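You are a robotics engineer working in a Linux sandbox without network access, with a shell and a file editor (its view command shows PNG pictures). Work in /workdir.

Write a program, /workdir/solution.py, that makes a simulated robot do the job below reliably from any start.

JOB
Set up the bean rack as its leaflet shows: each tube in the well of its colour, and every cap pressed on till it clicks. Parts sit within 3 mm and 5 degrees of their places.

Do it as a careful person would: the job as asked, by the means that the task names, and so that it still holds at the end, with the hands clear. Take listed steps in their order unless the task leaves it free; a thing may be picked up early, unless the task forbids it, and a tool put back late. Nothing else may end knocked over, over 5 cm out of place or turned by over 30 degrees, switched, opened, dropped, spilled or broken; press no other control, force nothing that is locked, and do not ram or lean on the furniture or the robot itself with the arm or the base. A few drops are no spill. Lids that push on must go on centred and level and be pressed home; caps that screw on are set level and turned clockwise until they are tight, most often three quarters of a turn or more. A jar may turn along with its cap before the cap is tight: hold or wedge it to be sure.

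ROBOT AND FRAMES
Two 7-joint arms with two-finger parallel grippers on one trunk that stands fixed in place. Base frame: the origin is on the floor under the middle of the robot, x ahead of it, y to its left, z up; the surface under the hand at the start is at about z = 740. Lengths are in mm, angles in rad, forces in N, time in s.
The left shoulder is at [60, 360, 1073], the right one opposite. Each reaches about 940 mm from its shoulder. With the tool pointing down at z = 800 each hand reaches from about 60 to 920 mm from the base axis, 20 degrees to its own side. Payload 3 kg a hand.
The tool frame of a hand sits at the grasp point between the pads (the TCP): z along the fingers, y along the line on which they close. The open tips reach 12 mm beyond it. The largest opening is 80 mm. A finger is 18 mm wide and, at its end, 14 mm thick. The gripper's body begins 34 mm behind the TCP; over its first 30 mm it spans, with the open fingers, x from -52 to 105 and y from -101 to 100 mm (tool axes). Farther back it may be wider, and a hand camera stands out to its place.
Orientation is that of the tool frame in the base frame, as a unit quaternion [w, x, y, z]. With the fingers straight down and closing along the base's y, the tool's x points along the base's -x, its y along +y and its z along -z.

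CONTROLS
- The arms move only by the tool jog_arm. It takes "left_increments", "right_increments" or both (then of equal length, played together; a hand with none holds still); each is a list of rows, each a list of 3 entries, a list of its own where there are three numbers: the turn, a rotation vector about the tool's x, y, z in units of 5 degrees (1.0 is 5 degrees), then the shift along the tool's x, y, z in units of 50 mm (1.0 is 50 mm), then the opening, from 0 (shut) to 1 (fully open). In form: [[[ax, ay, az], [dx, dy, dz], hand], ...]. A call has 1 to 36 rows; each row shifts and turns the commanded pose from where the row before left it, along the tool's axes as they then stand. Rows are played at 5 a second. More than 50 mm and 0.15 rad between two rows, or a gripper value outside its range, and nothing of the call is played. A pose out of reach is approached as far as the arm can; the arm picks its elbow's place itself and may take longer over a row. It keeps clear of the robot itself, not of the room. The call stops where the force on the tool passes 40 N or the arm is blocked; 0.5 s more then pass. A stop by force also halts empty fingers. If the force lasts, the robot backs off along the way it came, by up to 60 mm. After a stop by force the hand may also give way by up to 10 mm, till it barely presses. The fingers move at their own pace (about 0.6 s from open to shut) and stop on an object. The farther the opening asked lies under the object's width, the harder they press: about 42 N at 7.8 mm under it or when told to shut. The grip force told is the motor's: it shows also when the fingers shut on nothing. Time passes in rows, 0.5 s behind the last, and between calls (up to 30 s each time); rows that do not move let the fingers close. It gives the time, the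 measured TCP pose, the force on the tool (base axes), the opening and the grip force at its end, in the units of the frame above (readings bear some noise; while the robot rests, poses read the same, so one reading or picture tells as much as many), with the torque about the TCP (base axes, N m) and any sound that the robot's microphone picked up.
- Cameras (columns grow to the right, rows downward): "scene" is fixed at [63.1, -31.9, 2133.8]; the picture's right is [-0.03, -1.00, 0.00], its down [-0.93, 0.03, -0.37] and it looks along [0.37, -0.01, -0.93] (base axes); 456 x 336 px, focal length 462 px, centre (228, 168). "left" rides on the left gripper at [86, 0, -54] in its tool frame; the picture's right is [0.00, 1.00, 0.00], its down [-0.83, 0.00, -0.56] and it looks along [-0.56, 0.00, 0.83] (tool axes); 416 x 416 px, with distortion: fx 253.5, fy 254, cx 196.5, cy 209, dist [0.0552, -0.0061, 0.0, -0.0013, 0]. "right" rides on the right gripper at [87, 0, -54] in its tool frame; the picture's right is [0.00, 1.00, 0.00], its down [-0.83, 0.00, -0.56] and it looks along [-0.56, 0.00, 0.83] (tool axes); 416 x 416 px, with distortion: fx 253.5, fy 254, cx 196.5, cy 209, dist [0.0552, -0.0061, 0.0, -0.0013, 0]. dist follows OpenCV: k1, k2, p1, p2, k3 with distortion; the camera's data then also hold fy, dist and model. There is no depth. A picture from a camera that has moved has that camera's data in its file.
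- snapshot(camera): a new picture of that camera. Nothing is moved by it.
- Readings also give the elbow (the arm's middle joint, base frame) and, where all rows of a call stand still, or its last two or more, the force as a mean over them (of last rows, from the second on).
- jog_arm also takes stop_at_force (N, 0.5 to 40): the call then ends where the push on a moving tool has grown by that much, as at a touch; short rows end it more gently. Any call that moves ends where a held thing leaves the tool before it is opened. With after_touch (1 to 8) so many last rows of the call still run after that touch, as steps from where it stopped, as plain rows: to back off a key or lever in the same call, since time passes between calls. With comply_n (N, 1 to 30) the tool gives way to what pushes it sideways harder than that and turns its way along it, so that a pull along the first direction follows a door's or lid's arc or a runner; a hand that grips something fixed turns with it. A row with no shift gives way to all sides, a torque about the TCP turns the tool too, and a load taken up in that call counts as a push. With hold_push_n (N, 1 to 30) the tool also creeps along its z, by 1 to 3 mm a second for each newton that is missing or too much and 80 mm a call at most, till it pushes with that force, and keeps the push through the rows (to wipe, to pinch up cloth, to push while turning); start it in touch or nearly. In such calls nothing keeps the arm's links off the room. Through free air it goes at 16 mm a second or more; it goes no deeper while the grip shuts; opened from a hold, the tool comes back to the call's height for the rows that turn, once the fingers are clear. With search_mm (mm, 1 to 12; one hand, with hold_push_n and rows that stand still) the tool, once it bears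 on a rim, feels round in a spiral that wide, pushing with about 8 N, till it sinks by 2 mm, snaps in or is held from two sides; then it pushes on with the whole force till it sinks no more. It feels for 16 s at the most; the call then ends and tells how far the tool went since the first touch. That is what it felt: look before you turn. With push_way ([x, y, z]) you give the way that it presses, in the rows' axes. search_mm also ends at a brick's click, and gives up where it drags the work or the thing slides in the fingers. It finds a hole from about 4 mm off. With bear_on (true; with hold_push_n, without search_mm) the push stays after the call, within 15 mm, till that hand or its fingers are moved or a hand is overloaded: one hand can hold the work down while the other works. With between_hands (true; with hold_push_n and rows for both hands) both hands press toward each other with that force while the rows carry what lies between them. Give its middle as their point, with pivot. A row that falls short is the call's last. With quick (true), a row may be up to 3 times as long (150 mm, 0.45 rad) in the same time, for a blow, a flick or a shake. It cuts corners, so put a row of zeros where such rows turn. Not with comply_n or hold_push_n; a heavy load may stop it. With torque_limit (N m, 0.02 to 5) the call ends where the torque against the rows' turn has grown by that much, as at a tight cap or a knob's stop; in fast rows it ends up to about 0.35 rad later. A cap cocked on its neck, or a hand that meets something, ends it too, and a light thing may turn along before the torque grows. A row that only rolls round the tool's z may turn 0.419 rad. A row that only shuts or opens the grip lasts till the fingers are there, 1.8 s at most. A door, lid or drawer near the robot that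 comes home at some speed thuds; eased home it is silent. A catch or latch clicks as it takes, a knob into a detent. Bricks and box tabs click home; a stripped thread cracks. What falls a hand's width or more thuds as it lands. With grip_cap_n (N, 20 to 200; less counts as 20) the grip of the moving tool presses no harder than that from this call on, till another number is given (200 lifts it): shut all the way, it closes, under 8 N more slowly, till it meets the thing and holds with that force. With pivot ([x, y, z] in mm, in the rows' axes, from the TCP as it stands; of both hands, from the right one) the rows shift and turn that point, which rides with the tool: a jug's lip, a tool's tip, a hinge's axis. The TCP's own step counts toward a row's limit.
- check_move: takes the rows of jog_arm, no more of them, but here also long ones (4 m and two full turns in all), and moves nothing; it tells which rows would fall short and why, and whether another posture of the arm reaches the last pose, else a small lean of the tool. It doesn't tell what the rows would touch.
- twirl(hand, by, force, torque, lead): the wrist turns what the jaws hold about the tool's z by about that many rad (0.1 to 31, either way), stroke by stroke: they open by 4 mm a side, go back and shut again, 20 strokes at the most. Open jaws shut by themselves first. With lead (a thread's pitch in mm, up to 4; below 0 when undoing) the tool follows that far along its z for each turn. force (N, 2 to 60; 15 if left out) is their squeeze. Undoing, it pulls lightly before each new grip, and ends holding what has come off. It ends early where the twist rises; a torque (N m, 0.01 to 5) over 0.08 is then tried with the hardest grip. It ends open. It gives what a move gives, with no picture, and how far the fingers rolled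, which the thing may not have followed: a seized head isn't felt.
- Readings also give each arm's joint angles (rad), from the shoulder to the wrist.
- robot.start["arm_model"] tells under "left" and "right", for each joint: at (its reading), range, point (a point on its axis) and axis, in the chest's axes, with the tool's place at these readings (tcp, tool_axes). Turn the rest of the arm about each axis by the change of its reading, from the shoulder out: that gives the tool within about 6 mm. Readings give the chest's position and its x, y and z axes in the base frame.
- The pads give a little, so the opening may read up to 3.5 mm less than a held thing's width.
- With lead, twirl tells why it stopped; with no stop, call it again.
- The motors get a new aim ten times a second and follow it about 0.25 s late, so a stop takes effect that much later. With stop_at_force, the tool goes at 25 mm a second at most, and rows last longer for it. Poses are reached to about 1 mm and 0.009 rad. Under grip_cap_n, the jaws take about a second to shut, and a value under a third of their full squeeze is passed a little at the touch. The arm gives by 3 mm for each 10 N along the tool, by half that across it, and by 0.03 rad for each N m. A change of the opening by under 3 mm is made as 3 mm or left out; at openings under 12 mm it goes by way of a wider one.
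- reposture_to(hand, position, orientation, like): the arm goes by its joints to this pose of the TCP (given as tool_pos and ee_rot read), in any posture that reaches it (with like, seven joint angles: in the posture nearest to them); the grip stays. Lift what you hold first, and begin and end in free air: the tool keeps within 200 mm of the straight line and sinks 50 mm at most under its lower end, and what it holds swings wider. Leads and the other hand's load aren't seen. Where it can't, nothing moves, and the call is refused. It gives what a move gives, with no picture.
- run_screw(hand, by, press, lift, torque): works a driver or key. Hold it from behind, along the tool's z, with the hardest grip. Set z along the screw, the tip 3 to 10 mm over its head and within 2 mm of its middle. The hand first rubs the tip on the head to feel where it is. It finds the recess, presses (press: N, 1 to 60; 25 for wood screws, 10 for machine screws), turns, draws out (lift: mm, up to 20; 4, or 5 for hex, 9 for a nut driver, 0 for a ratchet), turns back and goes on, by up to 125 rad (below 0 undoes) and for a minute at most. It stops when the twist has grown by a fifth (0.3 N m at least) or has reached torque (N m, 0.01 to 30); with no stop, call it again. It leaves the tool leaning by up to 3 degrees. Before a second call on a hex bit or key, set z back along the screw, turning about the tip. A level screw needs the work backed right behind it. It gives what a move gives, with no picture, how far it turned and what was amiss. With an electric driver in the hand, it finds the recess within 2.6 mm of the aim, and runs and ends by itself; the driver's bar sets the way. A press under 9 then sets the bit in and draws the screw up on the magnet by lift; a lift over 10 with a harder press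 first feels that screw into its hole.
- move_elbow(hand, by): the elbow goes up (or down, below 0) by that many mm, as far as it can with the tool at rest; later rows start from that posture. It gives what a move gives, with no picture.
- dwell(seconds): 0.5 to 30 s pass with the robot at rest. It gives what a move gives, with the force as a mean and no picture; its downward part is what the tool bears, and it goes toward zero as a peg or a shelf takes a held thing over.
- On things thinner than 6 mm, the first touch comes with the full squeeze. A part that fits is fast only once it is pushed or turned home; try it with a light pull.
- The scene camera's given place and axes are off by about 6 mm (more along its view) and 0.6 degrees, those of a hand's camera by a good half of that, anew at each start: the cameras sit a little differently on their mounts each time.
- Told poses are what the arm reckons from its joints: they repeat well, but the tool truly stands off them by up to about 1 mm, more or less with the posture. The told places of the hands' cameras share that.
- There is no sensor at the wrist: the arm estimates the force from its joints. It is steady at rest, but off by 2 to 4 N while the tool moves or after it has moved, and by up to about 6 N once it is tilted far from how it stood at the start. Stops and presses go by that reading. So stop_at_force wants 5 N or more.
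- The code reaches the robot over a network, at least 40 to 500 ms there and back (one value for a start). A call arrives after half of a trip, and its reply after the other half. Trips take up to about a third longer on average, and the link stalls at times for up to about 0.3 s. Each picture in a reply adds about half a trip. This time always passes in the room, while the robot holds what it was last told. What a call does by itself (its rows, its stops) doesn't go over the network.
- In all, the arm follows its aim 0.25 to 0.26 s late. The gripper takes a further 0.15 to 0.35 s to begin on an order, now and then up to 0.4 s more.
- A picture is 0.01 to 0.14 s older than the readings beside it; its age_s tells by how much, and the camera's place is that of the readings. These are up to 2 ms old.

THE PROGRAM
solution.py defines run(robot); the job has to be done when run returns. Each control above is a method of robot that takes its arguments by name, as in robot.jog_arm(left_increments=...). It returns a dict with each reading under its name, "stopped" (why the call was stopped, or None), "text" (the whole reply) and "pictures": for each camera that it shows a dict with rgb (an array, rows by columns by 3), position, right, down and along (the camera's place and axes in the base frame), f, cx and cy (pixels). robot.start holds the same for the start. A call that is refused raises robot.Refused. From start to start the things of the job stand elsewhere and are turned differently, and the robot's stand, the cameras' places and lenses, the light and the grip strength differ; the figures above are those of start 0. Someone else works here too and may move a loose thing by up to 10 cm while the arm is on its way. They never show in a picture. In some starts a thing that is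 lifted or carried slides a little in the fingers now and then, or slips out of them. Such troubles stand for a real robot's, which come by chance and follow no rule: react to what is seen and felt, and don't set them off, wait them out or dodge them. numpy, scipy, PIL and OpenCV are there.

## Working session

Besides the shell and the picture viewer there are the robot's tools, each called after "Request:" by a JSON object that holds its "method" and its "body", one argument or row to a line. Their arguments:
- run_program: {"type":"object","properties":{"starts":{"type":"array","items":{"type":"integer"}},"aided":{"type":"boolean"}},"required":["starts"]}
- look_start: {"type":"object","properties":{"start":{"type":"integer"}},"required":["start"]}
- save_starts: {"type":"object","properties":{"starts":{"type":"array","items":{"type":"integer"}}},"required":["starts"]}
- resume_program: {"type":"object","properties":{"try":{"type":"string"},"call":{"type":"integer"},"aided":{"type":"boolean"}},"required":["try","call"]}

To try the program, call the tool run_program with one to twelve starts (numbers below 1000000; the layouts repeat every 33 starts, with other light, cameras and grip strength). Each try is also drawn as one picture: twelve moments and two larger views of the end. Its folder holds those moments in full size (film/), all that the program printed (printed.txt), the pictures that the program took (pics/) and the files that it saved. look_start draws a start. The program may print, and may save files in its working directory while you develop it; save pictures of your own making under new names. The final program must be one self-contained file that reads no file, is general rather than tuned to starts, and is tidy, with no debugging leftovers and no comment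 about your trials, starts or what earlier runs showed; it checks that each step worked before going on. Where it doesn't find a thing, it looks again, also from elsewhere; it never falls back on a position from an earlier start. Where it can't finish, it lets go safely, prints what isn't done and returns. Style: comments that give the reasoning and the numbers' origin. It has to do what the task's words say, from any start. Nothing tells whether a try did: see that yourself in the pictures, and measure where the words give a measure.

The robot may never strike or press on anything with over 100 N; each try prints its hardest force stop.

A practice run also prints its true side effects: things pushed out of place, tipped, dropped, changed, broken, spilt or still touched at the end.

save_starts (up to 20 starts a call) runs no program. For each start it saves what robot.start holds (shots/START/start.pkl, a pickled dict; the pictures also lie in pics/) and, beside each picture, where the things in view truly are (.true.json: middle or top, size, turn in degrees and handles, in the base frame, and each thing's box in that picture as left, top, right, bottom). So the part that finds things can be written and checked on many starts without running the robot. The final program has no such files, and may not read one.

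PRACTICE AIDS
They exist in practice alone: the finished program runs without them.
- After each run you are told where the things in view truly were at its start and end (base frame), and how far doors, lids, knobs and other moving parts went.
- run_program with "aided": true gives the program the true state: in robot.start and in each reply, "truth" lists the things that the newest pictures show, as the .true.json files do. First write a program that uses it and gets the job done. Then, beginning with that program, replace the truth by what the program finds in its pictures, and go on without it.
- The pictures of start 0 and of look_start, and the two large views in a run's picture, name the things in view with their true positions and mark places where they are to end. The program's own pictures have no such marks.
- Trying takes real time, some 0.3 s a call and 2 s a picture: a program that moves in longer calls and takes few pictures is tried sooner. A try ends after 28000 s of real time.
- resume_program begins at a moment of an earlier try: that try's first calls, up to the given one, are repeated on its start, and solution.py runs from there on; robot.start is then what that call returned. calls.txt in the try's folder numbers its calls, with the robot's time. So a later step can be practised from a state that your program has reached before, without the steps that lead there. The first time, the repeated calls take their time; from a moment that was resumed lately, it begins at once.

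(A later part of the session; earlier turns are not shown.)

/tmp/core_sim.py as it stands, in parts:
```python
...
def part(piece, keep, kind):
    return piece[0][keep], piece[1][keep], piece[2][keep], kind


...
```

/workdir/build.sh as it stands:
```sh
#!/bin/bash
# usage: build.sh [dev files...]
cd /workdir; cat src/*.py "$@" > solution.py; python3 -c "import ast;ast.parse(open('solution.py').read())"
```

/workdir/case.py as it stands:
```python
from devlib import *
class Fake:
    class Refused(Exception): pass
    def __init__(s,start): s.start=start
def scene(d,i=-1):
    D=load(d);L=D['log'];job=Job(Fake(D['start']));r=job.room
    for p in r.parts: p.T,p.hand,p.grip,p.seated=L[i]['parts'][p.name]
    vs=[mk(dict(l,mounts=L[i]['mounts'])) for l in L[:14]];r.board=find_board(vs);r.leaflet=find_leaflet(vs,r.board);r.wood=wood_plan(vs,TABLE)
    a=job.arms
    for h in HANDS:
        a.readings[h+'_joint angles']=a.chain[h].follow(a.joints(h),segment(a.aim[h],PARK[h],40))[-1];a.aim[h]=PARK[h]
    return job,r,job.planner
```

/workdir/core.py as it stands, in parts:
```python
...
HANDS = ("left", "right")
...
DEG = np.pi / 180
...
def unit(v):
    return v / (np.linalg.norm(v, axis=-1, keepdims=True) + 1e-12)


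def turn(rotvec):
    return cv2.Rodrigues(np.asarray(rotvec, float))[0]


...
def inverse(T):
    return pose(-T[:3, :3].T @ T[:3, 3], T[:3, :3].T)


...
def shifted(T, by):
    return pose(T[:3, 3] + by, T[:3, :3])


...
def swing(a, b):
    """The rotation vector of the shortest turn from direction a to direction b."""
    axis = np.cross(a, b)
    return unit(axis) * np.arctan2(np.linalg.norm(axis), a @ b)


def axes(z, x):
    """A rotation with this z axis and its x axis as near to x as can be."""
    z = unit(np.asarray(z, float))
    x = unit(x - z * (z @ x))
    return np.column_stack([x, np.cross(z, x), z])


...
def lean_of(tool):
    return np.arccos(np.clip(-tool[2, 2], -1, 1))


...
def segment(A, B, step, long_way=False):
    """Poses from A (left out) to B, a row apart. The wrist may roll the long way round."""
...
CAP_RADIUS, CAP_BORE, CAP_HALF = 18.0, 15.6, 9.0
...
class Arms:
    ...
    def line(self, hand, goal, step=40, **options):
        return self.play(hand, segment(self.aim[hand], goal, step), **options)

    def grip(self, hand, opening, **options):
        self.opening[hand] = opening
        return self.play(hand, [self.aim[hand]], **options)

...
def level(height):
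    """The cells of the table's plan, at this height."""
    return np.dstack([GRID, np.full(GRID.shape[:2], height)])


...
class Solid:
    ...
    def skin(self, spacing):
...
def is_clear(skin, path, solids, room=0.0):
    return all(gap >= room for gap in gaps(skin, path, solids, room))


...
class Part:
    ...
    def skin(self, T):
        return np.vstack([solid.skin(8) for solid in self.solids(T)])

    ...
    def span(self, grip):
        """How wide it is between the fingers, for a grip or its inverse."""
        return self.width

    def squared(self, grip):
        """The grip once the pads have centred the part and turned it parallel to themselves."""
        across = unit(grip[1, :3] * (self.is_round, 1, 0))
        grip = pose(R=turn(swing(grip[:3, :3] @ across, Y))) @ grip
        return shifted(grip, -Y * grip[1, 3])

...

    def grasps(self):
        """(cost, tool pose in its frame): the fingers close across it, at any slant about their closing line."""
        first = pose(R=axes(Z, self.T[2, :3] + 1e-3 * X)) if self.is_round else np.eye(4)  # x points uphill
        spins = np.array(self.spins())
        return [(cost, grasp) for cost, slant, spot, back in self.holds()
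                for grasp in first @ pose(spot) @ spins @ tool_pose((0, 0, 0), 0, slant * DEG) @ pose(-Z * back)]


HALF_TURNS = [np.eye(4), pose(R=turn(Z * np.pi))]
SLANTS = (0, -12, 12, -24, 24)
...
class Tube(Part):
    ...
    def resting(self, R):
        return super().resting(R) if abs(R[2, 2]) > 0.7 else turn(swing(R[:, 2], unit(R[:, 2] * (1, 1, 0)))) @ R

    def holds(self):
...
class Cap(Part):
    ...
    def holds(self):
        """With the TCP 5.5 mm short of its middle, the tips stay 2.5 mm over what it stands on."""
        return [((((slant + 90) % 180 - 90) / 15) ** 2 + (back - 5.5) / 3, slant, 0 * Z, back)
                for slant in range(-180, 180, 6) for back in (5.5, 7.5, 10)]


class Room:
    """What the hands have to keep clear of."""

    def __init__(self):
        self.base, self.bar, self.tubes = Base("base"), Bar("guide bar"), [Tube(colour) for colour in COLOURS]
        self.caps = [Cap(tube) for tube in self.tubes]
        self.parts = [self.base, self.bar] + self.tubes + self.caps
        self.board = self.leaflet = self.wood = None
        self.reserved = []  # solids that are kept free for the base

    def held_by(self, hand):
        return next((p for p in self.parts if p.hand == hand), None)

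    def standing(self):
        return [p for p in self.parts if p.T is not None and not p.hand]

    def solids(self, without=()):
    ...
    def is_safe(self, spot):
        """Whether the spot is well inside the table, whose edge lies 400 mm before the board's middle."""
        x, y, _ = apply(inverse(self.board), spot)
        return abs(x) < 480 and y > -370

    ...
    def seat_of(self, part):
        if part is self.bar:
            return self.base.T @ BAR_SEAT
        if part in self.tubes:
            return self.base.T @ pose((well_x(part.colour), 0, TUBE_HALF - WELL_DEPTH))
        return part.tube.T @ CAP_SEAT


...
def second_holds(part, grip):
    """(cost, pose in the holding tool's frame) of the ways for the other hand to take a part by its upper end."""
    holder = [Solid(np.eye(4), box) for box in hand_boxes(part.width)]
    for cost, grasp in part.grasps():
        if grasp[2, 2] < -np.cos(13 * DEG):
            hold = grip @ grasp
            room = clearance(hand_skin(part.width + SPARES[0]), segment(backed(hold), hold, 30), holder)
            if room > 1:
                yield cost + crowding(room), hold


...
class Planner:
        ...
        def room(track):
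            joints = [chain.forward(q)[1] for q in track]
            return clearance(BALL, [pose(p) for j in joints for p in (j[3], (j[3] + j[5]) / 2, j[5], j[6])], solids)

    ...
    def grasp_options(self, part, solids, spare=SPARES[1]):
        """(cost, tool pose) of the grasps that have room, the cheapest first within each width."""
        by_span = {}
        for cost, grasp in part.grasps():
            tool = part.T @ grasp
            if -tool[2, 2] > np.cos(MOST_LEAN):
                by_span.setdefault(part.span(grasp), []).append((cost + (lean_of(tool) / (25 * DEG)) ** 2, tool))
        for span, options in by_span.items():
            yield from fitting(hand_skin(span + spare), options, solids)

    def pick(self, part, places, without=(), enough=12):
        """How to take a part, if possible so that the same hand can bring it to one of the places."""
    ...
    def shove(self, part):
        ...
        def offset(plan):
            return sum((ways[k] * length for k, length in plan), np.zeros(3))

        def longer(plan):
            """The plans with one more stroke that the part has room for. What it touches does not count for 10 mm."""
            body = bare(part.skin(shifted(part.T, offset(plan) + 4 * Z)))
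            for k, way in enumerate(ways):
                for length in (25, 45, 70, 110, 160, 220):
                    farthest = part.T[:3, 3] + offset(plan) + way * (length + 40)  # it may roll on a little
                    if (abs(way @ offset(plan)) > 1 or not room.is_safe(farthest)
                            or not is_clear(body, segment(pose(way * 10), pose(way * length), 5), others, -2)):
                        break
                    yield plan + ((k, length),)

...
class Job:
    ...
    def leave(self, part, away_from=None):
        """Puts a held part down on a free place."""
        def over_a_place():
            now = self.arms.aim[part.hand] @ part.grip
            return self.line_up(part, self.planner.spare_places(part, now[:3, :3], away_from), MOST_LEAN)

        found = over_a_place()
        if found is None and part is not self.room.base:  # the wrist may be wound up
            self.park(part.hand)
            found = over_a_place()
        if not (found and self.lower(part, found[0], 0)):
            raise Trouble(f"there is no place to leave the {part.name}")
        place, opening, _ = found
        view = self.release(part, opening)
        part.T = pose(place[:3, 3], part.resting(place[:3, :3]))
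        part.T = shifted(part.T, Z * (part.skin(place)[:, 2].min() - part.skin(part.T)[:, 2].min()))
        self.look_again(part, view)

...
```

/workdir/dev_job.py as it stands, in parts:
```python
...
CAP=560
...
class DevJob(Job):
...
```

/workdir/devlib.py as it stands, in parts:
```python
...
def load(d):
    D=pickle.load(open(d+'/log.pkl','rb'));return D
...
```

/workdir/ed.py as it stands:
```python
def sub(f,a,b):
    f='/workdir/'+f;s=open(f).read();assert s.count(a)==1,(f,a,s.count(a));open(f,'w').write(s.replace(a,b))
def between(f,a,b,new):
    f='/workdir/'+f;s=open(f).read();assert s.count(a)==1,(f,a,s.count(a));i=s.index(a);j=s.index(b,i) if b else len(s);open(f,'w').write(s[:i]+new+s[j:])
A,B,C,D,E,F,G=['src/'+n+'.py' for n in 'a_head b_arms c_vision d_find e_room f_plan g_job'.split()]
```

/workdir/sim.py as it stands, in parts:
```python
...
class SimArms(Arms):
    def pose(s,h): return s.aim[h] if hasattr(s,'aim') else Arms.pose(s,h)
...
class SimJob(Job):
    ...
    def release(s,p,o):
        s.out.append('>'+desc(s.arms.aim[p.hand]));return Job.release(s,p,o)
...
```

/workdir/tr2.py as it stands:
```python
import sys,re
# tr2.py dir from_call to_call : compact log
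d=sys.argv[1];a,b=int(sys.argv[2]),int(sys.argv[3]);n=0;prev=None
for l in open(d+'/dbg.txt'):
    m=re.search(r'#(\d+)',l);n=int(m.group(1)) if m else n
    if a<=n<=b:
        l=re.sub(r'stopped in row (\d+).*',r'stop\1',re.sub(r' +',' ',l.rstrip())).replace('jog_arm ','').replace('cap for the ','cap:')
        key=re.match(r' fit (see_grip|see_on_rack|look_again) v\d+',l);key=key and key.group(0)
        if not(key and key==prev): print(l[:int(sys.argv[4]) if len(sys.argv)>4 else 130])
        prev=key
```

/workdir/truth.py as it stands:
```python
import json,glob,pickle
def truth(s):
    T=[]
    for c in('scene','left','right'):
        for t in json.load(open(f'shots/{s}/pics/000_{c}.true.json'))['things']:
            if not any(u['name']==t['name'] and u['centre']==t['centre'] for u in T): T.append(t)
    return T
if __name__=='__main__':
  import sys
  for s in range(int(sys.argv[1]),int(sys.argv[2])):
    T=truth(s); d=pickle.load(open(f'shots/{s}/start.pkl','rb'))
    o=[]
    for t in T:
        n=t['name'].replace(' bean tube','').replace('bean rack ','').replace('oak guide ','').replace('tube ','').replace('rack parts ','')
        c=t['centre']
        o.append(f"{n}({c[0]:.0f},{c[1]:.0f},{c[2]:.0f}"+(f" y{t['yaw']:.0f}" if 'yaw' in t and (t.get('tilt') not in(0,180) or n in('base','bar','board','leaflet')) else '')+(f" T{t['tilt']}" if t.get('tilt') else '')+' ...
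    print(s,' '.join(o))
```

```bash
cd /workdir && sed -n 290,370p src/f_plan.py; grep -n "segment(" src/*.py | cut -c1-170; sed -n 40,100p sim.py
```

```text
            around = solids + [Solid(offers[k], box) for box in giver_boxes] + part.solids(offers[k] @ part.grip)
            move = route and self.reach(
                cost + strain, taker, self.state(taker), tool, backed(tool), part.width + SPARES, around)
            if move and self.put(part, places, taker, move.end, inverse(tool) @ offers[k] @ part.grip):
                return move._replace(route=(route, move.route))
            return None

        return cheapest(sorted(options, key=lambda option: option[0])[:300], work_out, enough=3)

    def way_to(self, site):
        """The room that the base passes through on its way to the site."""
        return [Solid(T @ REVERSED, RACK) for T in segment(self.room.base.T @ REVERSED, site @ REVERSED, 30)]

    def site_cost(self, T):
        """The rack is best midway between the arms, on a bare place, and not nearer to them than their elbows fold."""
        wells = apply(T, [X * well_x(colour) for colour in COLOURS])[:, :2]
        nearest = min(np.linalg.norm(wells - ARM_ROOT[hand], axis=1).min() for hand in HANDS)
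        return (T[1, 3] / 100) ** 2 + 6 * ramp(nearest, 355, 315) + 20 * self.room.clutter(Solid(T, RACK).skin(20))

    def sites(self):
        """Places for the base, the best first: on the table before the board or, at need, on the board itself."""
        room, still = self.room, [np.eye(4)]
        solids, skins, needs = room.solids(without=[room.base]), {}, {}
        for part in [part for part in room.standing() if part is not room.base]:
            skins[part] = bare(part.skin(part.T))
            count = 24 if abs(part.T[2, 2]) > 0.7 else 4  # a part that stands can be taken from all round
            if best := list(itertools.islice(self.grasp_options(part, solids, SPARES[0]), count)):
                needs[part] = carried(hand_skin(part.width + SPARES[0])[::3], [tool for _, tool in best])
        tall = [part for part, skin in skins.items() if skin[:, 2].max() > TABLE + 55]  # higher than a lying tube
        spots = [(((y + 305) / 40) ** 2, (x, y, TABLE - BOARD))
                 for x in range(-250, 251, 25) for y in (-335, -320, -305, -290)]
        spots += [(40, (x, 50, 0)) for x in range(-125, 126, 25)]
        sites = []
        for cost, spot in spots:
            T = room.board @ pose(spot + Z * BASE_HEIGHT)
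            if abs(T[1, 3]) > 200:  # the far hand would not reach all wells
                continue
            cost += self.site_cost(T)
            on_it = [part for part, skin in skins.items() if not is_clear(skin, still, [Solid(T, RACK)], 5)]
            upper = Solid(T, RACK * (1, 0.5, 1))  # the finished rack must leave room to take the other parts
            cramps = {part: 6 * ramp(upper.distance(hands).min(1).max(), 25, 0) ** 2 for part, hands in needs.items()}
            for site in T @ np.array(HALF_TURNS):
                way = self.way_to(site)
                blocking = on_it + [p for p in tall if p not in on_it and not is_clear(skins[p], still, way, 14)]
                extra = 2 * len(blocking) + sum(cramp for part, cramp in cramps.items() if part not in blocking)
                sites.append(Site(cost + extra + angle_between(room.base.T, site), site, on_it, blocking))
        return sorted(sites, key=lambda site: site.cost)

    def spare_places(self, part, R, away_from=None):
        """Roomy places on the table or the board to leave a part, turned as near to the rotation R as it can be."""
        room = self.room
        solids, places = room.solids(without=[part]), []
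        if part is not room.base and not room.base.seated:
            solids += room.reserved
        flat = part.resting(R)
        slant = rotvec(R @ flat.T)
        if not part.is_round:  # a long part finds room only along the board's sides
            flat = turn(swing(flat[:, 0], room.board[:3, 0] * np.sign(flat[:, 0] @ room.board[:3, 0]))) @ flat
        # A cap falls flat by itself from up to 63 degrees, which spares the hand from leaning so far.
        tilts = [0] + [a for a in (18, 36, 50) if isinstance(part, Cap) and a * DEG < np.linalg.norm(slant) + 0.1]
        for x, y in itertools.product(range(-300, 301, 50), (-300, -255, -210, -60, 0, 60)):
            spot = apply(room.board, (x, y, 0 if abs(y) < BOARD_HALF[1] else TABLE - BOARD))
            # The hand's body needs 110 mm round it, and both arms work best 560 mm before their shoulders.
            crowd = ramp(min(s.distance(spot + 35 * Z) for s in solids[2:] if s.high[2] > BOARD + 12), 130, 30)
            cost = 6 * crowd + (spot[0] - 600) ** 2 / 200 ** 2 + (abs(spot[1]) - 170) ** 2 / 120 ** 2
            if away_from is not None:
                cost += 40 * ramp(np.linalg.norm(spot[:2] - away_from[:2, 3]), 190, 130)
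            for yaw, tilt in itertools.product((0, 90, 180, 270), tilts):
                T = pose(spot, turn(Z * yaw * DEG) @ turn(unit(slant) * tilt * DEG) @ flat)
                skin = part.skin(T)
                rise = Z * (spot[2] - skin[:, 2].min())
                outside = np.abs(apply(inverse(room.board), skin)[:, :2]) > np.subtract(BOARD_HALF, 12)
                overhangs = spot[2] > TABLE + 8 and outside.any()
                if not overhangs and is_clear(bare(skin), [pose(rise + 17 * Z)], solids, 15):
                    places.append((cost + tilt / 12 + 20 * room.clutter(skin), shifted(T, rise)))
        return places
src/a_head.py:113:def segment(A, B, step, long_way=False):
src/b_arms.py:104:        return self.play(hand, segment(self.aim[hand], goal, step), **options)
src/f_plan.py:64:            room = clearance(hand_skin(part.width + SPARES[0]), segment(backed(hold), hold, 30), holder)
src/f_plan.py:135:            if self.arms.chain[hand].follow(state.joints, segment(start, goal, 80, long_way)) is None:
src/f_plan.py:139:                        and is_clear(skin, segment(a, b, 20, long_way), solids, TRAVEL)):
src/f_plan.py:141:                    path = segment(start, a, step) + [a] + segment(a, b, step, long_way) + [b] + segment(b, goal, step)
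src/f_plan.py:143:                    if end and is_clear(skin, segment(b, goal, 15), solids):
src/f_plan.py:152:            if not (is_clear(skin, [tool], solids) and is_clear(skin, segment(hover, tool, 12), solids)):
src/f_plan.py:155:            end = end and self.follow(hand, end, segment(hover, tool, 45), solids)
src/f_plan.py:160:            cost += extra + crowding(clearance(skin, segment(hover, tool, 30), others))
src/f_plan.py:231:                            or not is_clear(body, segment(pose(way * 10), pose(way * length), 5), others, -2)):
src/f_plan.py:244:                path = segment(tool, end, 10) + segment(end, backed(end), 15)
src/f_plan.py:283:            back = segment(offers[k], backed(offers[k]), 30)
src/f_plan.py:301:        return [Solid(T @ REVERSED, RACK) for T in segment(self.room.base.T @ REVERSED, site @ REVERSED, 30)]
src/g_job.py:70:            self.carry(hand, segment(here, shifted(here, Z * max(0, 1000 - here[2, 3])), 30))
src/g_job.py:292:            hand_skin(move.opening), segment(self.arms.aim[hand], tool, 12), self.room.solids(), -1.5)
src/g_job.py:304:                self.carry(hand, segment(self.arms.aim[hand], shifted(self.arms.aim[hand], Z * 12), 5))
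src/g_job.py:350:            self.carry(hand, segment(arms.aim[hand], backed(arms.aim[hand]), 15))
src/g_job.py:385:                self.carry(giver, segment(arms.aim[giver], backed(arms.aim[giver]), 20))
src/g_job.py:410:        self.carry(hand, segment(arms.aim[hand], shifted(start, Z * 13), 15))
src/g_job.py:411:        self.carry(hand, segment(arms.aim[hand], start, 4))
src/g_job.py:414:            arms.play(hand, [start] + segment(start, bottom, 2), stop_at_force=TOUCH)
src/g_job.py:421:        self.carry(hand, segment(arms.aim[hand], shifted(arms.aim[hand], Z * (entry + 20)), 8))
src/g_job.py:437:        self.carry(hand, segment(arms.aim[hand], shifted(arms.aim[hand], Z * 75), 15))
src/g_job.py:548:        self.carry(hand, segment(arms.aim[hand], shifted(tips, Z * 60), 15))
class SimJob(Job):
    def __init__(s,n):
        Job.__init__(s,Fake(pickle.load(open(f'shots/{n%33}/start.pkl','rb'))));s.arms=SimArms(s.robot);s.planner.arms=s.arms;s.out=s.arms.out=[];s.arms.ymax=0;true_room(s.room,n)
        for h in HANDS: s.park(h)
    def look(s,h): return None
    def check_hold(s,h): pass
    def survey(s):
        s.n=getattr(s,'n',0)+1
        if s.n>2: raise KeyboardInterrupt
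    def check_seats(s): pass
    def look_again(s,p,v): pass
    def see_grip(s,p,v): pass
    def see_seat(s,p,v): pass
    def hide_around(s,v,*a,**k): pass
    def see_offer(s,p,t): p.T=s.arms.pose(p.hand)@p.grip
    def see_on_rack(s,p,v): p.T,p.seated=s.room.seat_of(p),True
    def press(s,h): s.arms.clicked=True
    def close_on(s,p,h,tool):
        if s.arms.line(h,tool,15): raise Trouble('short')
        s.out.append((f"[{desc(s.arms.aim[p.hand])}]" if p.hand else p.name[:3]+':')+h[0].upper()+desc(tool));return inverse(tool)@p.T
    def release(s,p,o):
        s.out.append('>'+desc(s.arms.aim[p.hand]));return Job.release(s,p,o)
    def leave(s,p,*a):
        s.out.append('LEAVE');Job.leave(s,p,*a);s.out.append(f"@{p.T[0,3]:.0f},{p.T[1,3]:.0f}")
    def move_in(s,h,tool): s.out.append('SHOVE'+h[0]+desc(tool)+str(tool[:3,3]));return not s.arms.line(h,tool,15)
    def step(s,p):
        try: Job.step(s,p)
        except Trouble: raise
        except Exception: s.out.append('EXC '+traceback.format_exc()[-500:]);raise KeyboardInterrupt
    def make_room(s,p): s.out.append('ROOM('+p.name[:3]+')');Job.make_room(s,p)
def one(n,setup=None):
    t0=time.time();f=io.StringIO();J=SimJob(n)
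    if setup: setup(J)
    def h(*a): J.out.append('TIMEOUT');raise KeyboardInterrupt
    import signal;signal.signal(signal.SIGALRM,h);signal.alarm(130)
    try:
        with contextlib.redirect_stdout(f): J.do();J.finish()
    except KeyboardInterrupt: f.write('ABORT')
    except Exception: J.out.append('EXC '+traceback.format_exc()[-500:])
    o=' '.join(J.out);txt=f.getvalue().replace('The rack is set up, and all five caps have clicked.\n','').replace('Trouble:','')
    txt='|'.join(dict.fromkeys(txt.split('\n')))
    flag='!!' if txt or 'EXC' in o else '!' if any(k in o for k in('LEAVE','ROOM','NOPARK','short')) else ''
    return flag,f"{n}{flag} {time.time()-t0:.0f}s e{J.arms.ymax-J.room.board[1,3]:.0f} {o[:700]} {txt}"
if __name__=='__main__':
    cv2.setNumThreads(1);a=sys.argv[1]
    S=range(33) if a=='all' else [33+s for s in range(33) if any('bean tube' in t['name'] and t['tilt']>45 for t in truth(s))] if a=='rev' else [int(x) for x in a.split(',')]
    for f,r in Pool(2).imap_unordered(one,S,1):
        if f or len(sys.argv)>2: print(r,flush=True)
```

```bash
cd /workdir && cat > e5.py <<'E'
from ed import *
sub(F,"""                    if (abs(way @ offset(plan)) > 1 or not room.is_safe(farthest)
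                            or not is_clear(body, segment(pose(way * 10), pose(way * length), 5), others, -2)):
""","""                    slide = [pose(way * so_far) for so_far in range(10, length + 1, 5)]
                    if abs(way @ offset(plan)) > 1 or not (room.is_safe(farthest) and is_clear(body, slide, others, -2)):
""")
sub(F,"by_span.setdefault(part.span(grasp), [])","by_span.setdefault(part.span(inverse(grasp)), [])")
sub(F,"""        if grasp[2, 2] < -np.cos(13 * DEG):
""","""        if grasp[2, 2] < -np.cos(13 * DEG) and part.span(grip) == part.width:
""")
sub(E,'''"""How wide it is between the fingers, for a grip or its inverse."""''','''"""How wide it is between the fingers."""''')
sub(E,'''    def squared(self, grip):
        """The grip once the pads have centred the part and turned it parallel to themselves."""
        across = unit(grip[1, :3] * (self.is_round, 1, 0))
''','''    def pinched_axes(self, grip):
        """1 for those of its axes that may lie on the fingers' closing line."""
        return self.is_round, 1, 0

    def squared(self, grip):
        """The grip once the pads have centred the part and turned it parallel to themselves."""
        across = unit(grip[1, :3] * self.pinched_axes(grip))
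''')
sub(E,'''    def grasps(self):
        """(cost, tool pose in its frame): the fingers close across it, at any slant about their closing line."""
        first = pose(R=axes(Z, self.T[2, :3] + 1e-3 * X)) if self.is_round else np.eye(4)  # x points uphill
        spins = np.array(self.spins())
''','''    def uphill(self):
        """The turn about its z that makes its x point uphill."""
        return pose(R=axes(Z, self.T[2, :3] + 1e-3 * X))

    def grasps(self):
        """(cost, tool pose in its frame): the fingers close across it, at any slant about their closing line."""
        first, spins = self.uphill() if self.is_round else np.eye(4), np.array(self.spins())
''')
sub(E,'''HALF_TURNS = [np.eye(4)''','''def on_its_side(R):
    """The rotation nearest to R whose z is level."""
    return turn(swing(R[:, 2], unit(R[:, 2] * (1, 1, 0)))) @ R


HALF_TURNS = [np.eye(4)''')
sub(E,"else turn(swing(R[:, 2], unit(R[:, 2] * (1, 1, 0)))) @ R\n","else on_its_side(R)\n")
sub(E,'''for back in (5.5, 7.5, 10)]
''','''for back in (5.5, 7.5, 10)]

    def grasps(self):
        """Where it lies on its side along something tall, it can still be pinched by its ends, over the rim."""
        return super().grasps() + [(8, self.uphill() @ spin @ pose(X * (CAP_BORE - 2), axes(-X, side * Y)))
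                                   for spin in self.spins() for side in (-1, 1)]

    def by_its_ends(self, grip):
        return abs(grip[1, 2]) > 0.7

    def span(self, grip):
        return 2 * CAP_HALF if self.by_its_ends(grip) else self.width

    def pinched_axes(self, grip):
        return Z if self.by_its_ends(grip) else X + Y

    def resting(self, R):
        return on_its_side(R) if self.hand and self.by_its_ends(self.grip) else super().resting(R)
''')
sub(G,"""        view = self.release(part, opening)
        part.T = pose(place[:3, 3], part.resting(place[:3, :3]))
        part.T = shifted(part.T, Z * (part.skin(place)[:, 2].min() - part.skin(part.T)[:, 2].min()))
""","""        at_rest = pose(place[:3, 3], part.resting(place[:3, :3]))
        view = self.release(part, opening)
        part.T = shifted(at_rest, Z * (part.skin(place)[:, 2].min() - part.skin(at_rest)[:, 2].min()))
""")
E
python3 e5.py; cat > t52.py <<'E'
from case import *
for d in ('runs/030_start177','runs/030_start183'):
    job,r,pl=scene(d);c=[c for c in r.caps if c.T is not None and not c.seated][0]
    t=time.time();m=pl.pick(c,[(0,r.seat_of(c)@s) for s in c.spins()]);print(d,time.time()-t,m and (m.cost,m.hand,m.tool[:3,3],lean_of(m.tool)/DEG,m.opening))
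E
export OMP_NUM_THREADS=1; python3 t52.py; grep -n "survey\|step" runs/030_start183/dbg.txt | tail -12; timeout 500 python3 sim.py all
```

```text
runs/030_start177 0.10787391662597656 (np.float64(32.955387486219806), 'right', array([ 498. , -178.6,  766.8]), np.float64(45.00076649064639), np.float64(30.0))
runs/030_start183 0.18700075149536133 (np.float64(33.297535656259186), 'right', array([396.7, -36. , 766.5]), np.float64(45.00510731247843), np.float64(30.0))
806:#479 t1254 step cap for the purple tube
810:  !! step Trouble('the cap for the purple tube is out of reach')
811:#479 t1254 survey
838:#536 t1428 step cap for the purple tube
842:  !! step Trouble('the cap for the purple tube is out of reach')
843:#536 t1428 survey
870:#593 t1607 step cap for the purple tube
874:  !! step Trouble('the cap for the purple tube is out of reach')
875:#593 t1607 survey
901:#649 t1786 step cap for the purple tube
905:  !! step Trouble('the cap for the purple tube is out of reach')
906:#649 t1786 survey
1! 31s e431 red:Ly-75l0 LEAVE >y-75l0 @640,250 bas:Ly-65l0 >y-90l0 gui:Ly-90l0 >y-90l0 red:Ly-60l0 >y-105l0 yel:Ly-60l0 >y-105l0 gre:Ly-60l0 >y-105l0 blu:Ly-45l0 >y-90l0 pur:Ly-146l0 [y-100l30]Ry92l64 R >y90l0 cap:Ry60l0 >y90l0 cap:Ry60l0 >y90l0 cap:Ry14l20 >y90l18 cap:Ry30l0 >y105l0 cap:Ry60l0 >y105l0 
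3! 28s e316 yel:Ly-75l0 LEAVE >y-75l0 @390,300 bas:Ly-81l0 >y-90l0 gui:Ly-90l0 >y-90l0 red:Ly-45l0 >y-90l0 yel:Ly-60l0 >y-90l0 gre:Ly-60l0 >y-90l0 blu:Ly-45l0 >y-105l0 pur:Ly90l0 [y-100l45]Ry97l52 >y90l0 cap:Ry60l0 >y105l0 cap:Ry60l0 >y90l0 cap:Ly-150l0 [y-180l90]Ry76l84 R >y75l6 cap:Ry60l0 >y90l0 cap:Ry75l0 >y75l0 R 
5! 33s e443 pur:Ry60l0 LEAVE >y60l0 @396,-309 bas:Ly-0l1 >y-88l6 gui:Ry92l0 >y92l0 red:Ly4l0 [y-100l45]Ry97l52 <short> NOPARK[ 468.2   59.8 1000. ] >y107l0 R yel:Ly-60l0 >y-103l0 gre:Ly-60l0 >y-103l0 blu:Ly-60l0 >y-103l0 pur:Ry60l0 LEAVE >y60l0 @577,98 pur:Ly-75l0 >y-103l0 cap:Ry45l0 [y30l90]Ly-104l84 R >y-88l6 cap:Ry45l0 >y107l0 cap:Ry75l0 >y107l0 cap:Ry45l0 >y92l0 cap:Ry60l0 [y30l75]Ly-101l93 R >y-103l12 R 
6! 25s e447 red:Ly-90l0 LEAVE >y-0l0 @430,250 bas:Ry90l0 >y90l0 gui:Ry90l0 >y90l0 red:Ly-60l0 >y-90l0 yel:Ly-1l12 [y-100l30]Ry80l76 NOPARK[ 474.6   42.3 1000. ] >y90l0 R gre:Ly-60l0 >y-105l0 blu:Ly-45l0 >y-105l0 pur:Ly-60l0 >y-105l0 cap:Ry45l0 >y105l0 cap:Ry166l25 >y120l12 cap:Ry166l29 >y105l12 cap:Ry60l0 >y90l0 cap:Ry30l0 >y90l0 
8! 24s e420 ROOM(bas) blu:Ly-75l0 LEAVE >y-75l0 @636,187 bas:Ry-171l1 >y91l6 gui:Ry91l0 >y91l0 red:Ly-60l0 >y-89l0 yel:Ly-60l0 >y-89l0 gre:Ly-60l0 >y-104l0 blu:Ly-60l0 >y-104l0 pur:Ly-60l0 >y-104l0 cap:Ry45l0 >y106l0 cap:Ry45l0 >y106l0 cap:Ry45l0 >y91l0 cap:Ry45l0 >y91l0 cap:Ry60l0 >y91l0 R 
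9! 23s e310 pur:Ly-60l0 LEAVE >y-60l0 @385,250 bas:Ly-90l0 >y-90l0 gui:Ly-90l0 >y-90l0 red:Ly90l0 [y-100l45]Ry97l52 R >y105l0 R yel:Ly-179l12 [y-90l45]Ry90l45 R >y90l12 gre:Ly-60l0 >y-105l0 blu:Ly-45l0 >y-105l0 pur:Ly-60l0 >y-105l0 cap:Ry75l27 >y105l6 cap:Ry30l0 >y105l0 cap:Ry60l0 >y105l0 cap:Ry90l25 >y90l12 cap:Ry75l0 >y90l0 
10! 25s e258 pur:Ly-75l0 LEAVE >y-75l0 @485,300 bas:Ly-80l6 >y-90l6 gui:Ly-90l0 >y-90l0 red:Ly-45l0 >y-90l0 yel:Ly-45l0 >y-90l0 gre:Ly-45l0 >y-90l0 blu:Ly87l0 [y-100l45]Ry97l52 R >y90l0 R pur:Ly-60l0 >y-75l0 cap:Ry60l0 >y75l0 cap:Ry75l0 >y90l0 cap:Ry60l0 >y90l0 cap:Ry90l23 >y90l12 cap:Ry75l0 >y90l0 
11! 33s e390 gre:Ly-75l0 LEAVE >y-75l0 @397,288 pur:Ry75l0 LEAVE >y75l0 @433,-262 bas:Ry86l0 >y89l0 gui:Ry89l0 >y89l0 red:Ly-60l0 >y-91l0 yel:Ly-60l0 >y-91l0 gre:Ly-60l0 >y-91l0 blu:Ly-60l0 >y-106l0 pur:Ry60l0 >y89l0 cap:Ry45l0 >y104l0 cap:Ry90l0 [y0l90]Ly-90l84 >y-91l6 cap:Ry60l0 >y89l0 cap:Ry60l0 >y89l0 cap:Ry60l0 >y89l0 
12! 28s e445 bas:Ly-90l6 >y-90l6 gui:Ly-90l0 >y-90l0 red:Ly-60l0 >y-90l0 ROOM(yel) gre:Ly-45l0 LEAVE >y-45l0 @530,200 yel:Ly87l0 [y-100l45]Ry97l52 >y90l0 gre:Ly-60l0 >y-90l0 blu:Ly-45l0 >y-90l0 pur:Ly-95l12 LEAVE >y-95l12 @530,200 pur:Ly-95l0 [y-90l45]Ry90l45 R >y90l0 cap:Ry60l0 >y90l0 cap:Ry166l26 >y90l12 cap:Ry60l0 >y75l0 cap:Ry45l0 [y30l90]Ly-104l84 >y-105l6 R cap:Ry75l24 >y75l6 
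13! 28s e417 gre:Ly-75l0 LEAVE >y-75l0 @436,252 bas:Ly174l5 >y-90l6 gui:Ry90l0 >y90l0 red:Ly-60l0 >y-105l0 yel:Ry75l0 >y90l0 gre:Ly-60l0 >y-90l0 blu:Ly35l0 [y-90l45]Ry90l45 R >y90l0 pur:Ly-60l0 >y-90l0 cap:Ry45l0 >y90l0 cap:Ry-15l0 >y90l0 cap:Ry13l21 >y90l18 cap:Ry60l0 >y105l0 cap:Ry60l0 >y105l0 
14! 26s e448 bas:Ly-89l0 >y-89l0 gui:Ly-89l0 >y-89l0 red:Ly-60l0 >y-89l0 ROOM(yel) pur:Ly-60l0 LEAVE >y-60l0 @687,151 yel:Ly178l24 LEAVE >y-92l24 @690,1 yel:Ly-92l0 [y-90l45]Ry90l45 R >y91l0 gre:Ly178l0 [y-100l45]Ry97l52 >y91l0 R blu:Ly179l12 [y-90l45]Ry90l45 R >y91l12 pur:Ly-60l0 >y-104l0 cap:Ry60l0 >y106l0 cap:Ry166l30 >y106l6 cap:Ry45l0 >y91l0 cap:Ry60l0 >y91l0 cap:Ry60l0 >y91l0 R 
15! 29s e343 gre:Ly-60l0 LEAVE >y-60l0 @430,350 blu:Ly-75l0 LEAVE >y-75l0 @580,350 bas:Ly-89l4 >y-90l0 gui:Ly-90l0 >y-90l0 red:Ly1l0 [y-100l45]Ry97l52 >y105l0 R yel:Ly-85l0 [y-90l45]Ry90l45 R >y90l0 gre:Ly-45l0 >y-105l0 blu:Ly-45l0 >y-105l0 pur:Ly179l0 [y-90l45]Ry90l45 R >y90l0 cap:Ry28l23 >y105l12 cap:Ry60l0 >y105l0 cap:Ry90l0 [y30l75]Ly-101l93 R >y-105l12 cap:Ry60l0 >y90l0 cap:Ry75l0 >y90l0 
16! 28s e406 yel:Ry178l24 LEAVE >y88l24 @385,-300 gre:Ly-75l0 LEAVE >y-75l0 @430,250 blu:Ly-75l0 LEAVE >y-75l0 @580,200 bas:Ly-87l0 >y-90l0 gui:Ry90l0 >y90l0 red:Ly-30l0 >y-105l0 yel:Ry88l12 [y90l45]Ly-75l57 >y-90l0 gre:Ly-60l0 >y-105l0 blu:Ly-60l0 >y-90l0 pur:Ly-174l12 [y-90l45]Ry90l45 R >y120l12 cap:Ry165l30 >y105l6 cap:Ry104l20 >y45l18 cap:Ry60l0 >y105l0 cap:Ry45l0 >y105l0 cap:Ry60l0 >y105l0 R 
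17! 21s e410 red:Ly-75l0 LEAVE >y-75l0 @480,250 bas:Ry98l0 >y90l0 gui:Ry90l0 >y90l0 red:Ly-60l0 >y-105l0 yel:Ry-1l0 [y90l45]Ly-90l45 R >y-90l0 gre:Ly-75l0 >y-90l0 blu:Ly-91l0 [y-100l45]Ry97l52 R >y105l0 R pur:Ly-60l0 >y-90l0 cap:Ry30l0 >y90l0 cap:Ry14l26 >y75l12 cap:Ry60l0 >y90l0 cap:Ry60l0 >y105l0 cap:Ry45l0 >y105l0 
18! 26s e310 blu:Ly-60l0 LEAVE >y-60l0 @640,250 bas:Ly-88l0 >y-90l0 gui:Ly-90l0 >y-90l0 red:Ly-60l0 >y-90l0 yel:Ly-60l0 >y-90l0 gre:Ly-60l0 >y-105l0 blu:Ly-60l0 >y-105l0 pur:Ly-60l0 >y-105l0 cap:Ry14l18 >y90l18 cap:Ry60l0 >y105l0 cap:Ry75l0 >y105l0 cap:Ry166l27 >y105l12 R cap:Ly-75l0 >y-105l0 
21! 23s e336 gre:Ly-75l0 LEAVE >y-75l0 @424,318 bas:Ly-84l0 >y-89l0 gui:Ly-89l0 >y-89l0 red:Ly178l0 [y-100l45]Ry97l52 R >y91l0 yel:Ly-60l0 >y-104l0 gre:Ly-45l0 >y-89l0 blu:Ly-45l0 >y-89l0 pur:Ly-45l0 >y-89l0 cap:Ry60l0 >y91l0 cap:Ry117l18 >y106l24 cap:Ry75l0 >y106l0 cap:Ly-165l24 >y-104l12 cap:Ry60l0 >y106l0 
22! 23s e404 gre:Ly-60l0 LEAVE >y-60l0 @484,234 bas:Ly-89l6 >y-89l6 gui:Ly-89l0 >y-89l0 red:Ly9l0 [y-100l45]Ry97l52 >y91l0 R yel:Ly-45l0 >y-89l0 gre:Ly-60l0 >y-89l0 blu:Ly94l0 [y-90l45]Ry90l45 R >y91l0 pur:Ly-45l0 >y-89l0 cap:Ry60l0 >y91l0 cap:Ry60l0 >y91l0 cap:Ry30l6 >y91l6 cap:Ry75l0 >y91l0 cap:Ly-60l0 >y-89l0 
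23! 24s e352 red:Ly-75l0 LEAVE >y-75l0 @424,319 bas:Ly-91l0 >y-91l0 gui:Ly-91l0 >y-91l0 red:Ly-45l0 >y-91l0 yel:Ly-60l0 >y-91l0 gre:Ly-60l0 >y-91l0 blu:Ly-45l0 >y-106l0 pur:Ly-60l0 >y-106l0 cap:Ry45l0 >y104l0 cap:Ry74l29 >y104l6 cap:Ry60l0 >y104l0 cap:Ry74l29 >y104l6 cap:Ry60l0 >y89l0 
24! 25s e332 gre:Ly-75l0 LEAVE >y-75l0 @430,350 bas:Ly-90l0 >y-90l0 gui:Ly-90l0 >y-90l0 red:Ly-60l0 >y-90l0 yel:Ly-60l0 >y-90l0 gre:Ly-45l0 >y-105l0 blu:Ly-45l0 >y-105l0 pur:Ly178l12 [y-90l45]Ry90l45 R >y105l12 cap:Ry60l0 >y105l0 cap:Ry60l0 >y105l0 cap:Ry30l0 >y105l0 cap:Ry75l0 >y90l0 cap:Ry14l17 >y75l18 
25! 29s e452 ROOM(bas) blu:Ly-30l24 LEAVE >y-120l24 @383,278 R bas:Ry91l0 >y91l0 gui:Ry91l0 >y91l0 red:Ly-60l0 >y-89l0 yel:Ly-180l24 LEAVE >y-90l24 @687,33 yel:Ly-90l0 [y-90l45]Ry90l45 R >y91l0 R gre:Ly-75l0 >y-89l0 blu:Ly-60l0 >y-104l0 pur:Ly-60l0 >y-104l0 cap:Ry30l0 >y106l0 cap:Ry30l0 >y91l0 cap:Ry60l0 >y91l0 cap:Ry166l28 >y91l6 cap:Ry75l0 >y91l0 
27! 34s e445 ROOM(bas) SHOVEly-178l35[841.5   3.4 781.5] bas:Ly-88l6 >y-88l6 gui:Ly-88l0 >y-88l0 red:Ly1l0 [y-90l45]Ry90l45 >y92l0 yel:Ly-30l0 >y-88l0 gre:Ly-60l0 >y-88l0 blu:Ly92l0 [y-100l30]Ry92l64 NOPARK[ 474.6   42.3 1000. ] >y92l0 R pur:Ly-60l0 >y-103l0 cap:Ry75l0 [y0l75]Ly-79l93 R >y-73l12 cap:Ry30l6 >y92l6 cap:Ry45l0 >y92l0 cap:Ry45l0 [y0l75]Ly-79l93 >y-88l12 cap:Ry16l25 >y62l12 
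29! 26s e332 red:Ly-75l0 LEAVE >y-75l0 @580,300 blu:Ly-75l0 LEAVE >y-75l0 @430,350 bas:Ly-90l0 >y-90l0 gui:Ly-90l0 >y-90l0 red:Ly-45l0 >y-90l0 yel:Ly-60l0 >y-90l0 gre:Ly-60l0 >y-105l0 blu:Ly-45l0 >y-105l0 pur:Ly-180l12 [y-90l45]Ry90l45 R >y105l12 cap:Ly-13l11 >y-75l24 cap:Ry60l0 >y120l0 cap:Ry166l26 >y120l12 cap:Ry166l27 >y105l12 cap:Ry165l29 >y105l6 
30! 24s e444 pur:Ry75l0 LEAVE >y75l0 @448,-274 ROOM(bas) blu:Ly-60l0 LEAVE >y-60l0 @493,276 bas:Ly2l5 >y-90l6 gui:Ry90l0 >y90l0 red:Ly-180l0 [y-100l30]Ry92l64 R >y90l0 R yel:Ly-60l0 >y-90l0 gre:Ly-60l0 >y-90l0 blu:Ly-60l0 >y-90l0 pur:Ry60l0 >y90l0 cap:Ry30l0 >y105l0 cap:Ry45l0 >y90l0 cap:Ry60l0 >y90l0 cap:Ry166l26 >y90l12 cap:Ry30l0 >y90l0 
31! 25s e457 bas:Ry91l0 >y91l0 gui:Ry91l0 >y91l0 red:Ly-178l0 [y-90l45]Ry90l45 R >y91l0 R yel:Ly-60l0 >y-89l0 gre:Ly3l0 [y-100l45]Ry97l52 R >y91l0 blu:Ly4l12 [y-90l30]Ry60l72 R >y76l0 pur:Ly179l24 LEAVE >y-91l24 @586,134 pur:Ly-91l0 [y-90l45]Ry90l45 R >y91l0 cap:Ry45l0 >y106l0 cap:Ry60l0 >y106l0 cap:Ry-179l26 >y106l6 cap:Ry1l16 >y76l18 cap:Ry45l0 >y91l0 
```

```bash
cd /workdir && cat > mkpreset.py <<'E'
from devlib import *
d,call=sys.argv[1],int(sys.argv[2]);D=load(d);l=[l for l in D['log'] if l['call']<=call][-1]
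parts={n:(None if T is None else T.tolist(),bool(s)) for n,(T,h,g,s) in l['parts'].items()}
open('dev_preset.py','w').write(f'''
ARM_MODEL={D['start']['arm_model']!r}
PARTS={parts!r}
MOUNTS={ {h:m.tolist() for h,m in l['mounts'].items()}!r}
_run=run;_init=DevJob.__init__;CAP={int(sys.argv[3])}
def run(robot):
    if 'arm_model' not in robot.start: robot.start['arm_model']=ARM_MODEL
    _run(robot)
def init(self,robot):
    _init(self,robot);self.calibrated=True
    for h in HANDS: self.mounts[h]=np.array(MOUNTS[h])
    for p in self.room.parts:
        T,p.seated=PARTS[p.name];p.T=None if T is None else np.array(T)
        if isinstance(p,Cap): p.clicked=p.seated
DevJob.__init__=init
''')
E
OMP_NUM_THREADS=1 python3 mkpreset.py runs/030_start183 479 160 && ./build.sh dev_job.py dev_preset.py && grep -n "out of reach" -B4 runs/030_start177/dbg.txt | head -8
```

```text
1126-    fit see_on_rack v167 d[  0.4  -0.6 -11.8] r[-1.3  0.6 -0. ] sh0.93 n57
1127-#519 t1292 step cap for the blue tube
1128-  #519 t1292 make_room cap for the blue tube
1129-  #519 t1292 shove cap for the blue tube
1130:  !! make_room Trouble('the cap for the blue tube is out of reach')
1131:  !! step Trouble('the cap for the blue tube is out of reach')
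--
1169-  bas*[435 -75 759]z1.0 gui*[435 -75 801]z1.0 red*[436  25 800]z1.0 yel*[436 -25 800]z1.0 gre*[435 -75 800]z1.0 blu*[ 435 -125  800]z1.0 pur*[ 435 -175  800]z1.0 cap*[436  25 842]z1.0 cap*[436 -25 842]z1.0 cap*[436 -75 842]z1.0 cap[ 489 -176  757]z-0.0 capNone
```

Request:
{"method": "resume_program", "body": {
  "try": "030_start183",
  "call": 479,
  "aided": true
}}

```text
start 183: the program ran to its end; ended at 1592 s after 160 calls; force stops 0; side effects: none; picture: runs/031_start183/film.png
truly, at the start (base frame, mm): bean rack base middle [733.0, 40.0, 788.0], turned -88.0 degrees; oak guide bar middle [565.0, 50.0, 770.0], turned -90.0 degrees; red bean tube middle [494.0, 320.0, 788.0], turned -117.0 degrees; yellow bean tube middle [736.0, 322.0, 803.0], turned -44.0 degrees; green bean tube middle [461.0, 260.0, 788.0], turned 54.0 degrees; blue bean tube middle [644.0, 161.0, 803.0], turned -119.0 degrees; purple bean tube middle [716.0, 266.0, 803.0], turned -134.0 degrees; tube cap middle [497.0, -217.0, 758.0], turned 19.0 degrees; tube cap middle [637.0, -226.0, 765.0], turned 167.0 degrees; tube cap middle [620.0, -104.0, 765.0], turned 179.0 degrees; tube cap middle [498.0, -51.0, 758.0], turned -93.0 degrees; tube cap middle [652.0, 103.0, 765.0], turned 77.0 degrees; rack parts board middle [640.0, 50.0, 752.0], turned -90.0 degrees; bean rack leaflet middle [910.0, -220.0, 873.0], turned -90.0 degrees; red napkin middle [603.0, -429.0, 748.0], its own corners [[572.0, -302.0, 741.0], [641.0, -484.0, 754.0], [619.0, -382.0, 755.0], [730.0, -435.0, 749.0]], 36% lying open
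truly, at the end (base frame, mm): bean rack base middle [330.0, 1.0, 772.0], turned -90.0 degrees; oak guide bar middle [336.0, 1.0, 797.0], turned -90.0 degrees; red bean tube middle [336.0, 101.0, 800.0], turned -132.0 degrees; yellow bean tube middle [335.0, 52.0, 800.0], turned -75.0 degrees; green bean tube middle [335.0, 1.0, 800.0], turned 37.0 degrees; blue bean tube middle [335.0, -49.0, 800.0], turned -163.0 degrees; purple bean tube middle [336.0, -99.0, 800.0], turned -180.0 degrees; tube cap middle [336.0, 101.0, 842.0], turned 108.0 degrees; tube cap middle [335.0, 1.0, 842.0], turned -163.0 degrees; tube cap middle [581.0, -149.0, 774.0], turned 88.0 degrees; tube cap middle [335.0, 52.0, 842.0], turned -71.0 degrees; tube cap middle [335.0, -49.0, 842.0], turned 109.0 degrees; rack parts board middle [640.0, 50.0, 752.0], turned -90.0 degrees; red napkin middle [603.0, -429.0, 748.0], its own corners [[572.0, -302.0, 741.0], [641.0, -484.0, 754.0], [619.0, -382.0, 755.0], [730.0, -435.0, 749.0]], 36% lying open; bean rack leaflet middle [910.0, -220.0, 873.0], turned -90.0 degrees
call cap
```

```bash
cd /workdir && python3 tr2.py runs/031_start183 30 200 150 | grep -v "see_on_rack\|check_seats" | head -60
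```

```text
 bas*[334 2 759]z1.0 gui*[336 2 801]z1.0 red*[336 102 800]z1.0 yel*[336 52 800]z1.0 gre*[336 2 800]z1.0 blu*[336 -48 800]z1.0 pur*[336 -98 799]z1.0 ca
#34 t1337 step cap:purple tube
 hollow look_again -0.00
 #36 t1348 close_on cap:purple tube right [395.6 -36.1 766.8] y-8 l45
 gap 17.3 grip [-0.3 0. 13.5] q [0.3 0.7 0.3 2. 0.3 1.1 0.5]
 #40 t1356 hand_over cap:purple tube
 -> False
 #40 t1356 leave cap:purple tube
 fit see_grip v17 d[-1.1 0.2 0.1] r[ 0.1 0. -0.1] sh0.65 n26
 #42 t1362 lower cap:purple tube
 #45 right [ 581.6 -139.6 783.2] F[0.4 2. 0. ] gap17.3 stop6
 -> True left [0.1 0.3 3. ] [ 581.6 -139.6 783.2] y82 l45
 hollow look_again -0.00
#48 t1373 step cap:purple tube
 hollow look_again -0.00
 #50 t1380 close_on cap:purple tube right [ 581. -147.6 786.3] y83 l0
 gap 17.3 grip [ 0.6 0. 13.5] q [ 0. 0.6 0.3 2.1 -0.4 0.5 -0.8]
 #54 t1389 hand_over cap:purple tube
 -> False
 #54 t1389 leave cap:purple tube
 fit see_grip v20 d[-0.1 0.2 -0.1] r[ 0.1 -0. -0.1] sh0.70 n27
 #56 t1391 lower cap:purple tube
 #59 right [ 581. -149. 786.3] F[ 0. -1.2 0.3] gap17.3 stop6
 -> True left [ 0.4 -0.3 2.5] [ 581. -149. 786.3] y84 l0
 hollow look_again -0.00
#62 t1402 step cap:purple tube
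 hollow look_again -0.00
 #64 t1407 close_on cap:purple tube right [ 582.1 -149.3 786. ] y84 l0
 gap 17.6 grip [ 0. 0. 13.8] q [ 0. 0.6 0.3 2.1 -0.4 0.5 -0.8]
 #68 t1416 hand_over cap:purple tube
 -> False
 #68 t1416 leave cap:purple tube
 fit see_grip v23 d[-0.1 0.4 -0.3] r[ 0. -0. -0.1] sh0.70 n27
 #70 t1418 lower cap:purple tube
 #73 right [ 581. -149.5 786.1] F[-1.1 -1.1 0.1] gap17.3 stop6
 -> True left [ 0.3 -0.3 2.2] [ 581. -149.5 786.1] y84 l0
 hollow look_again -0.00
#76 t1428 step cap:purple tube
 hollow look_again -0.00
 #78 t1434 close_on cap:purple tube right [ 581.7 -149.3 785.8] y85 l0
 gap 17.6 grip [ 0.6 0. 13.7] q [ 0. 0.6 0.3 2.1 -0.4 0.5 -0.8]
 #82 t1442 hand_over cap:purple tube
 -> False
 #82 t1442 leave cap:purple tube
 fit see_grip v26 d[-0. 0.3 -0.4] r[ 0.1 -0. -0.1] sh0.67 n27
 #84 t1445 lower cap:purple tube
 #87 right [ 581.1 -148.3 785.9] F[-0.1 -1.9 0.5] gap17.3 stop7
 -> True left [0.7 0.2 1.8] [ 581.1 -148.3 785.9] y85 l0
 hollow look_again -0.01
#90 t1455 step cap:purple tube
 hollow look_again -0.00
 #92 t1461 close_on cap:purple tube right [ 581.4 -148.8 785.7] y86 l0
 gap 17.6 grip [-0.2 0. 13.9] q [ 0. 0.6 0.3 2.1 -0.4 0.5 -0.8]
 #96 t1469 hand_over cap:purple tube
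 -> False
 #96 t1469 leave cap:purple tube
 fit see_grip v29 d[-0.2 0.1 -0.7] r[-0. -0. -0.] sh0.70 n27
 #98 t1472 lower cap:purple tube
 #101 right [ 580.7 -149.5 786. ] F[-1.2 0.4 0. ] gap17.3 stop7
 -> True left [0.3 0. 2.4] [ 580.7 -149.5 786. ] y86 l0
```

```bash
cd /workdir && python3 - <<'E'
from ed import *
sub(E,'''        """Where it lies on its side along something tall, it can still be pinched by its ends, over the rim."""
        return super().grasps() + [(8, self.uphill()''','''        """Where it lies on its side along something tall, it can still be pinched by its ends, over the rim.

        That costs more than any other hold, as it is only good for laying the cap down elsewhere.
        """
        return super().grasps() + [(45, self.uphill()''')
E
./build.sh dev_job.py dev_preset.py
```

```text
(no output)
```

Request:
{"method": "resume_program", "body": {
  "try": "030_start183",
  "call": 479,
  "aided": true
}}

```text
start 183: the program ran to its end; ended at 1467 s after 83 calls; force stops 0; side effects: none; picture: runs/032_start183/film.png
truly, at the start (base frame, mm): bean rack base middle [733.0, 40.0, 788.0], turned -88.0 degrees; oak guide bar middle [565.0, 50.0, 770.0], turned -90.0 degrees; red bean tube middle [494.0, 320.0, 788.0], turned -117.0 degrees; yellow bean tube middle [736.0, 322.0, 803.0], turned -44.0 degrees; green bean tube middle [461.0, 260.0, 788.0], turned 54.0 degrees; blue bean tube middle [644.0, 161.0, 803.0], turned -119.0 degrees; purple bean tube middle [716.0, 266.0, 803.0], turned -134.0 degrees; tube cap middle [497.0, -217.0, 758.0], turned 19.0 degrees; tube cap middle [637.0, -226.0, 765.0], turned 167.0 degrees; tube cap middle [620.0, -104.0, 765.0], turned 179.0 degrees; tube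 cap middle [498.0, -51.0, 758.0], turned -93.0 degrees; tube cap middle [652.0, 103.0, 765.0], turned 77.0 degrees; rack parts board middle [640.0, 50.0, 752.0], turned -90.0 degrees; bean rack leaflet middle [910.0, -220.0, 873.0], turned -90.0 degrees; red napkin middle [603.0, -429.0, 748.0], its own corners [[572.0, -302.0, 741.0], [641.0, -484.0, 754.0], [619.0, -382.0, 755.0], [730.0, -435.0, 749.0]], 36% lying open
truly, at the end (base frame, mm): bean rack base middle [330.0, 1.0, 772.0], turned -90.0 degrees; oak guide bar middle [336.0, 1.0, 797.0], turned -90.0 degrees; red bean tube middle [336.0, 101.0, 800.0], turned -132.0 degrees; yellow bean tube middle [335.0, 52.0, 799.0], turned -75.0 degrees; green bean tube middle [335.0, 1.0, 799.0], turned 37.0 degrees; blue bean tube middle [335.0, -49.0, 799.0], turned -163.0 degrees; purple bean tube middle [336.0, -99.0, 800.0], turned 180.0 degrees; tube cap middle [336.0, 101.0, 842.0], turned 108.0 degrees; tube cap middle [335.0, 1.0, 842.0], turned -163.0 degrees; tube cap middle [336.0, -99.0, 842.0], turned -111.0 degrees; tube cap middle [335.0, 52.0, 842.0], turned -71.0 degrees; tube cap middle [335.0, -49.0, 842.0], turned 109.0 degrees; red napkin middle [603.0, -429.0, 748.0], its own corners [[572.0, -302.0, 741.0], [641.0, -484.0, 754.0], [619.0, -382.0, 755.0], [730.0, -435.0, 749.0]], 36% lying open
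The rack is set up, and all five caps have clicked.
```

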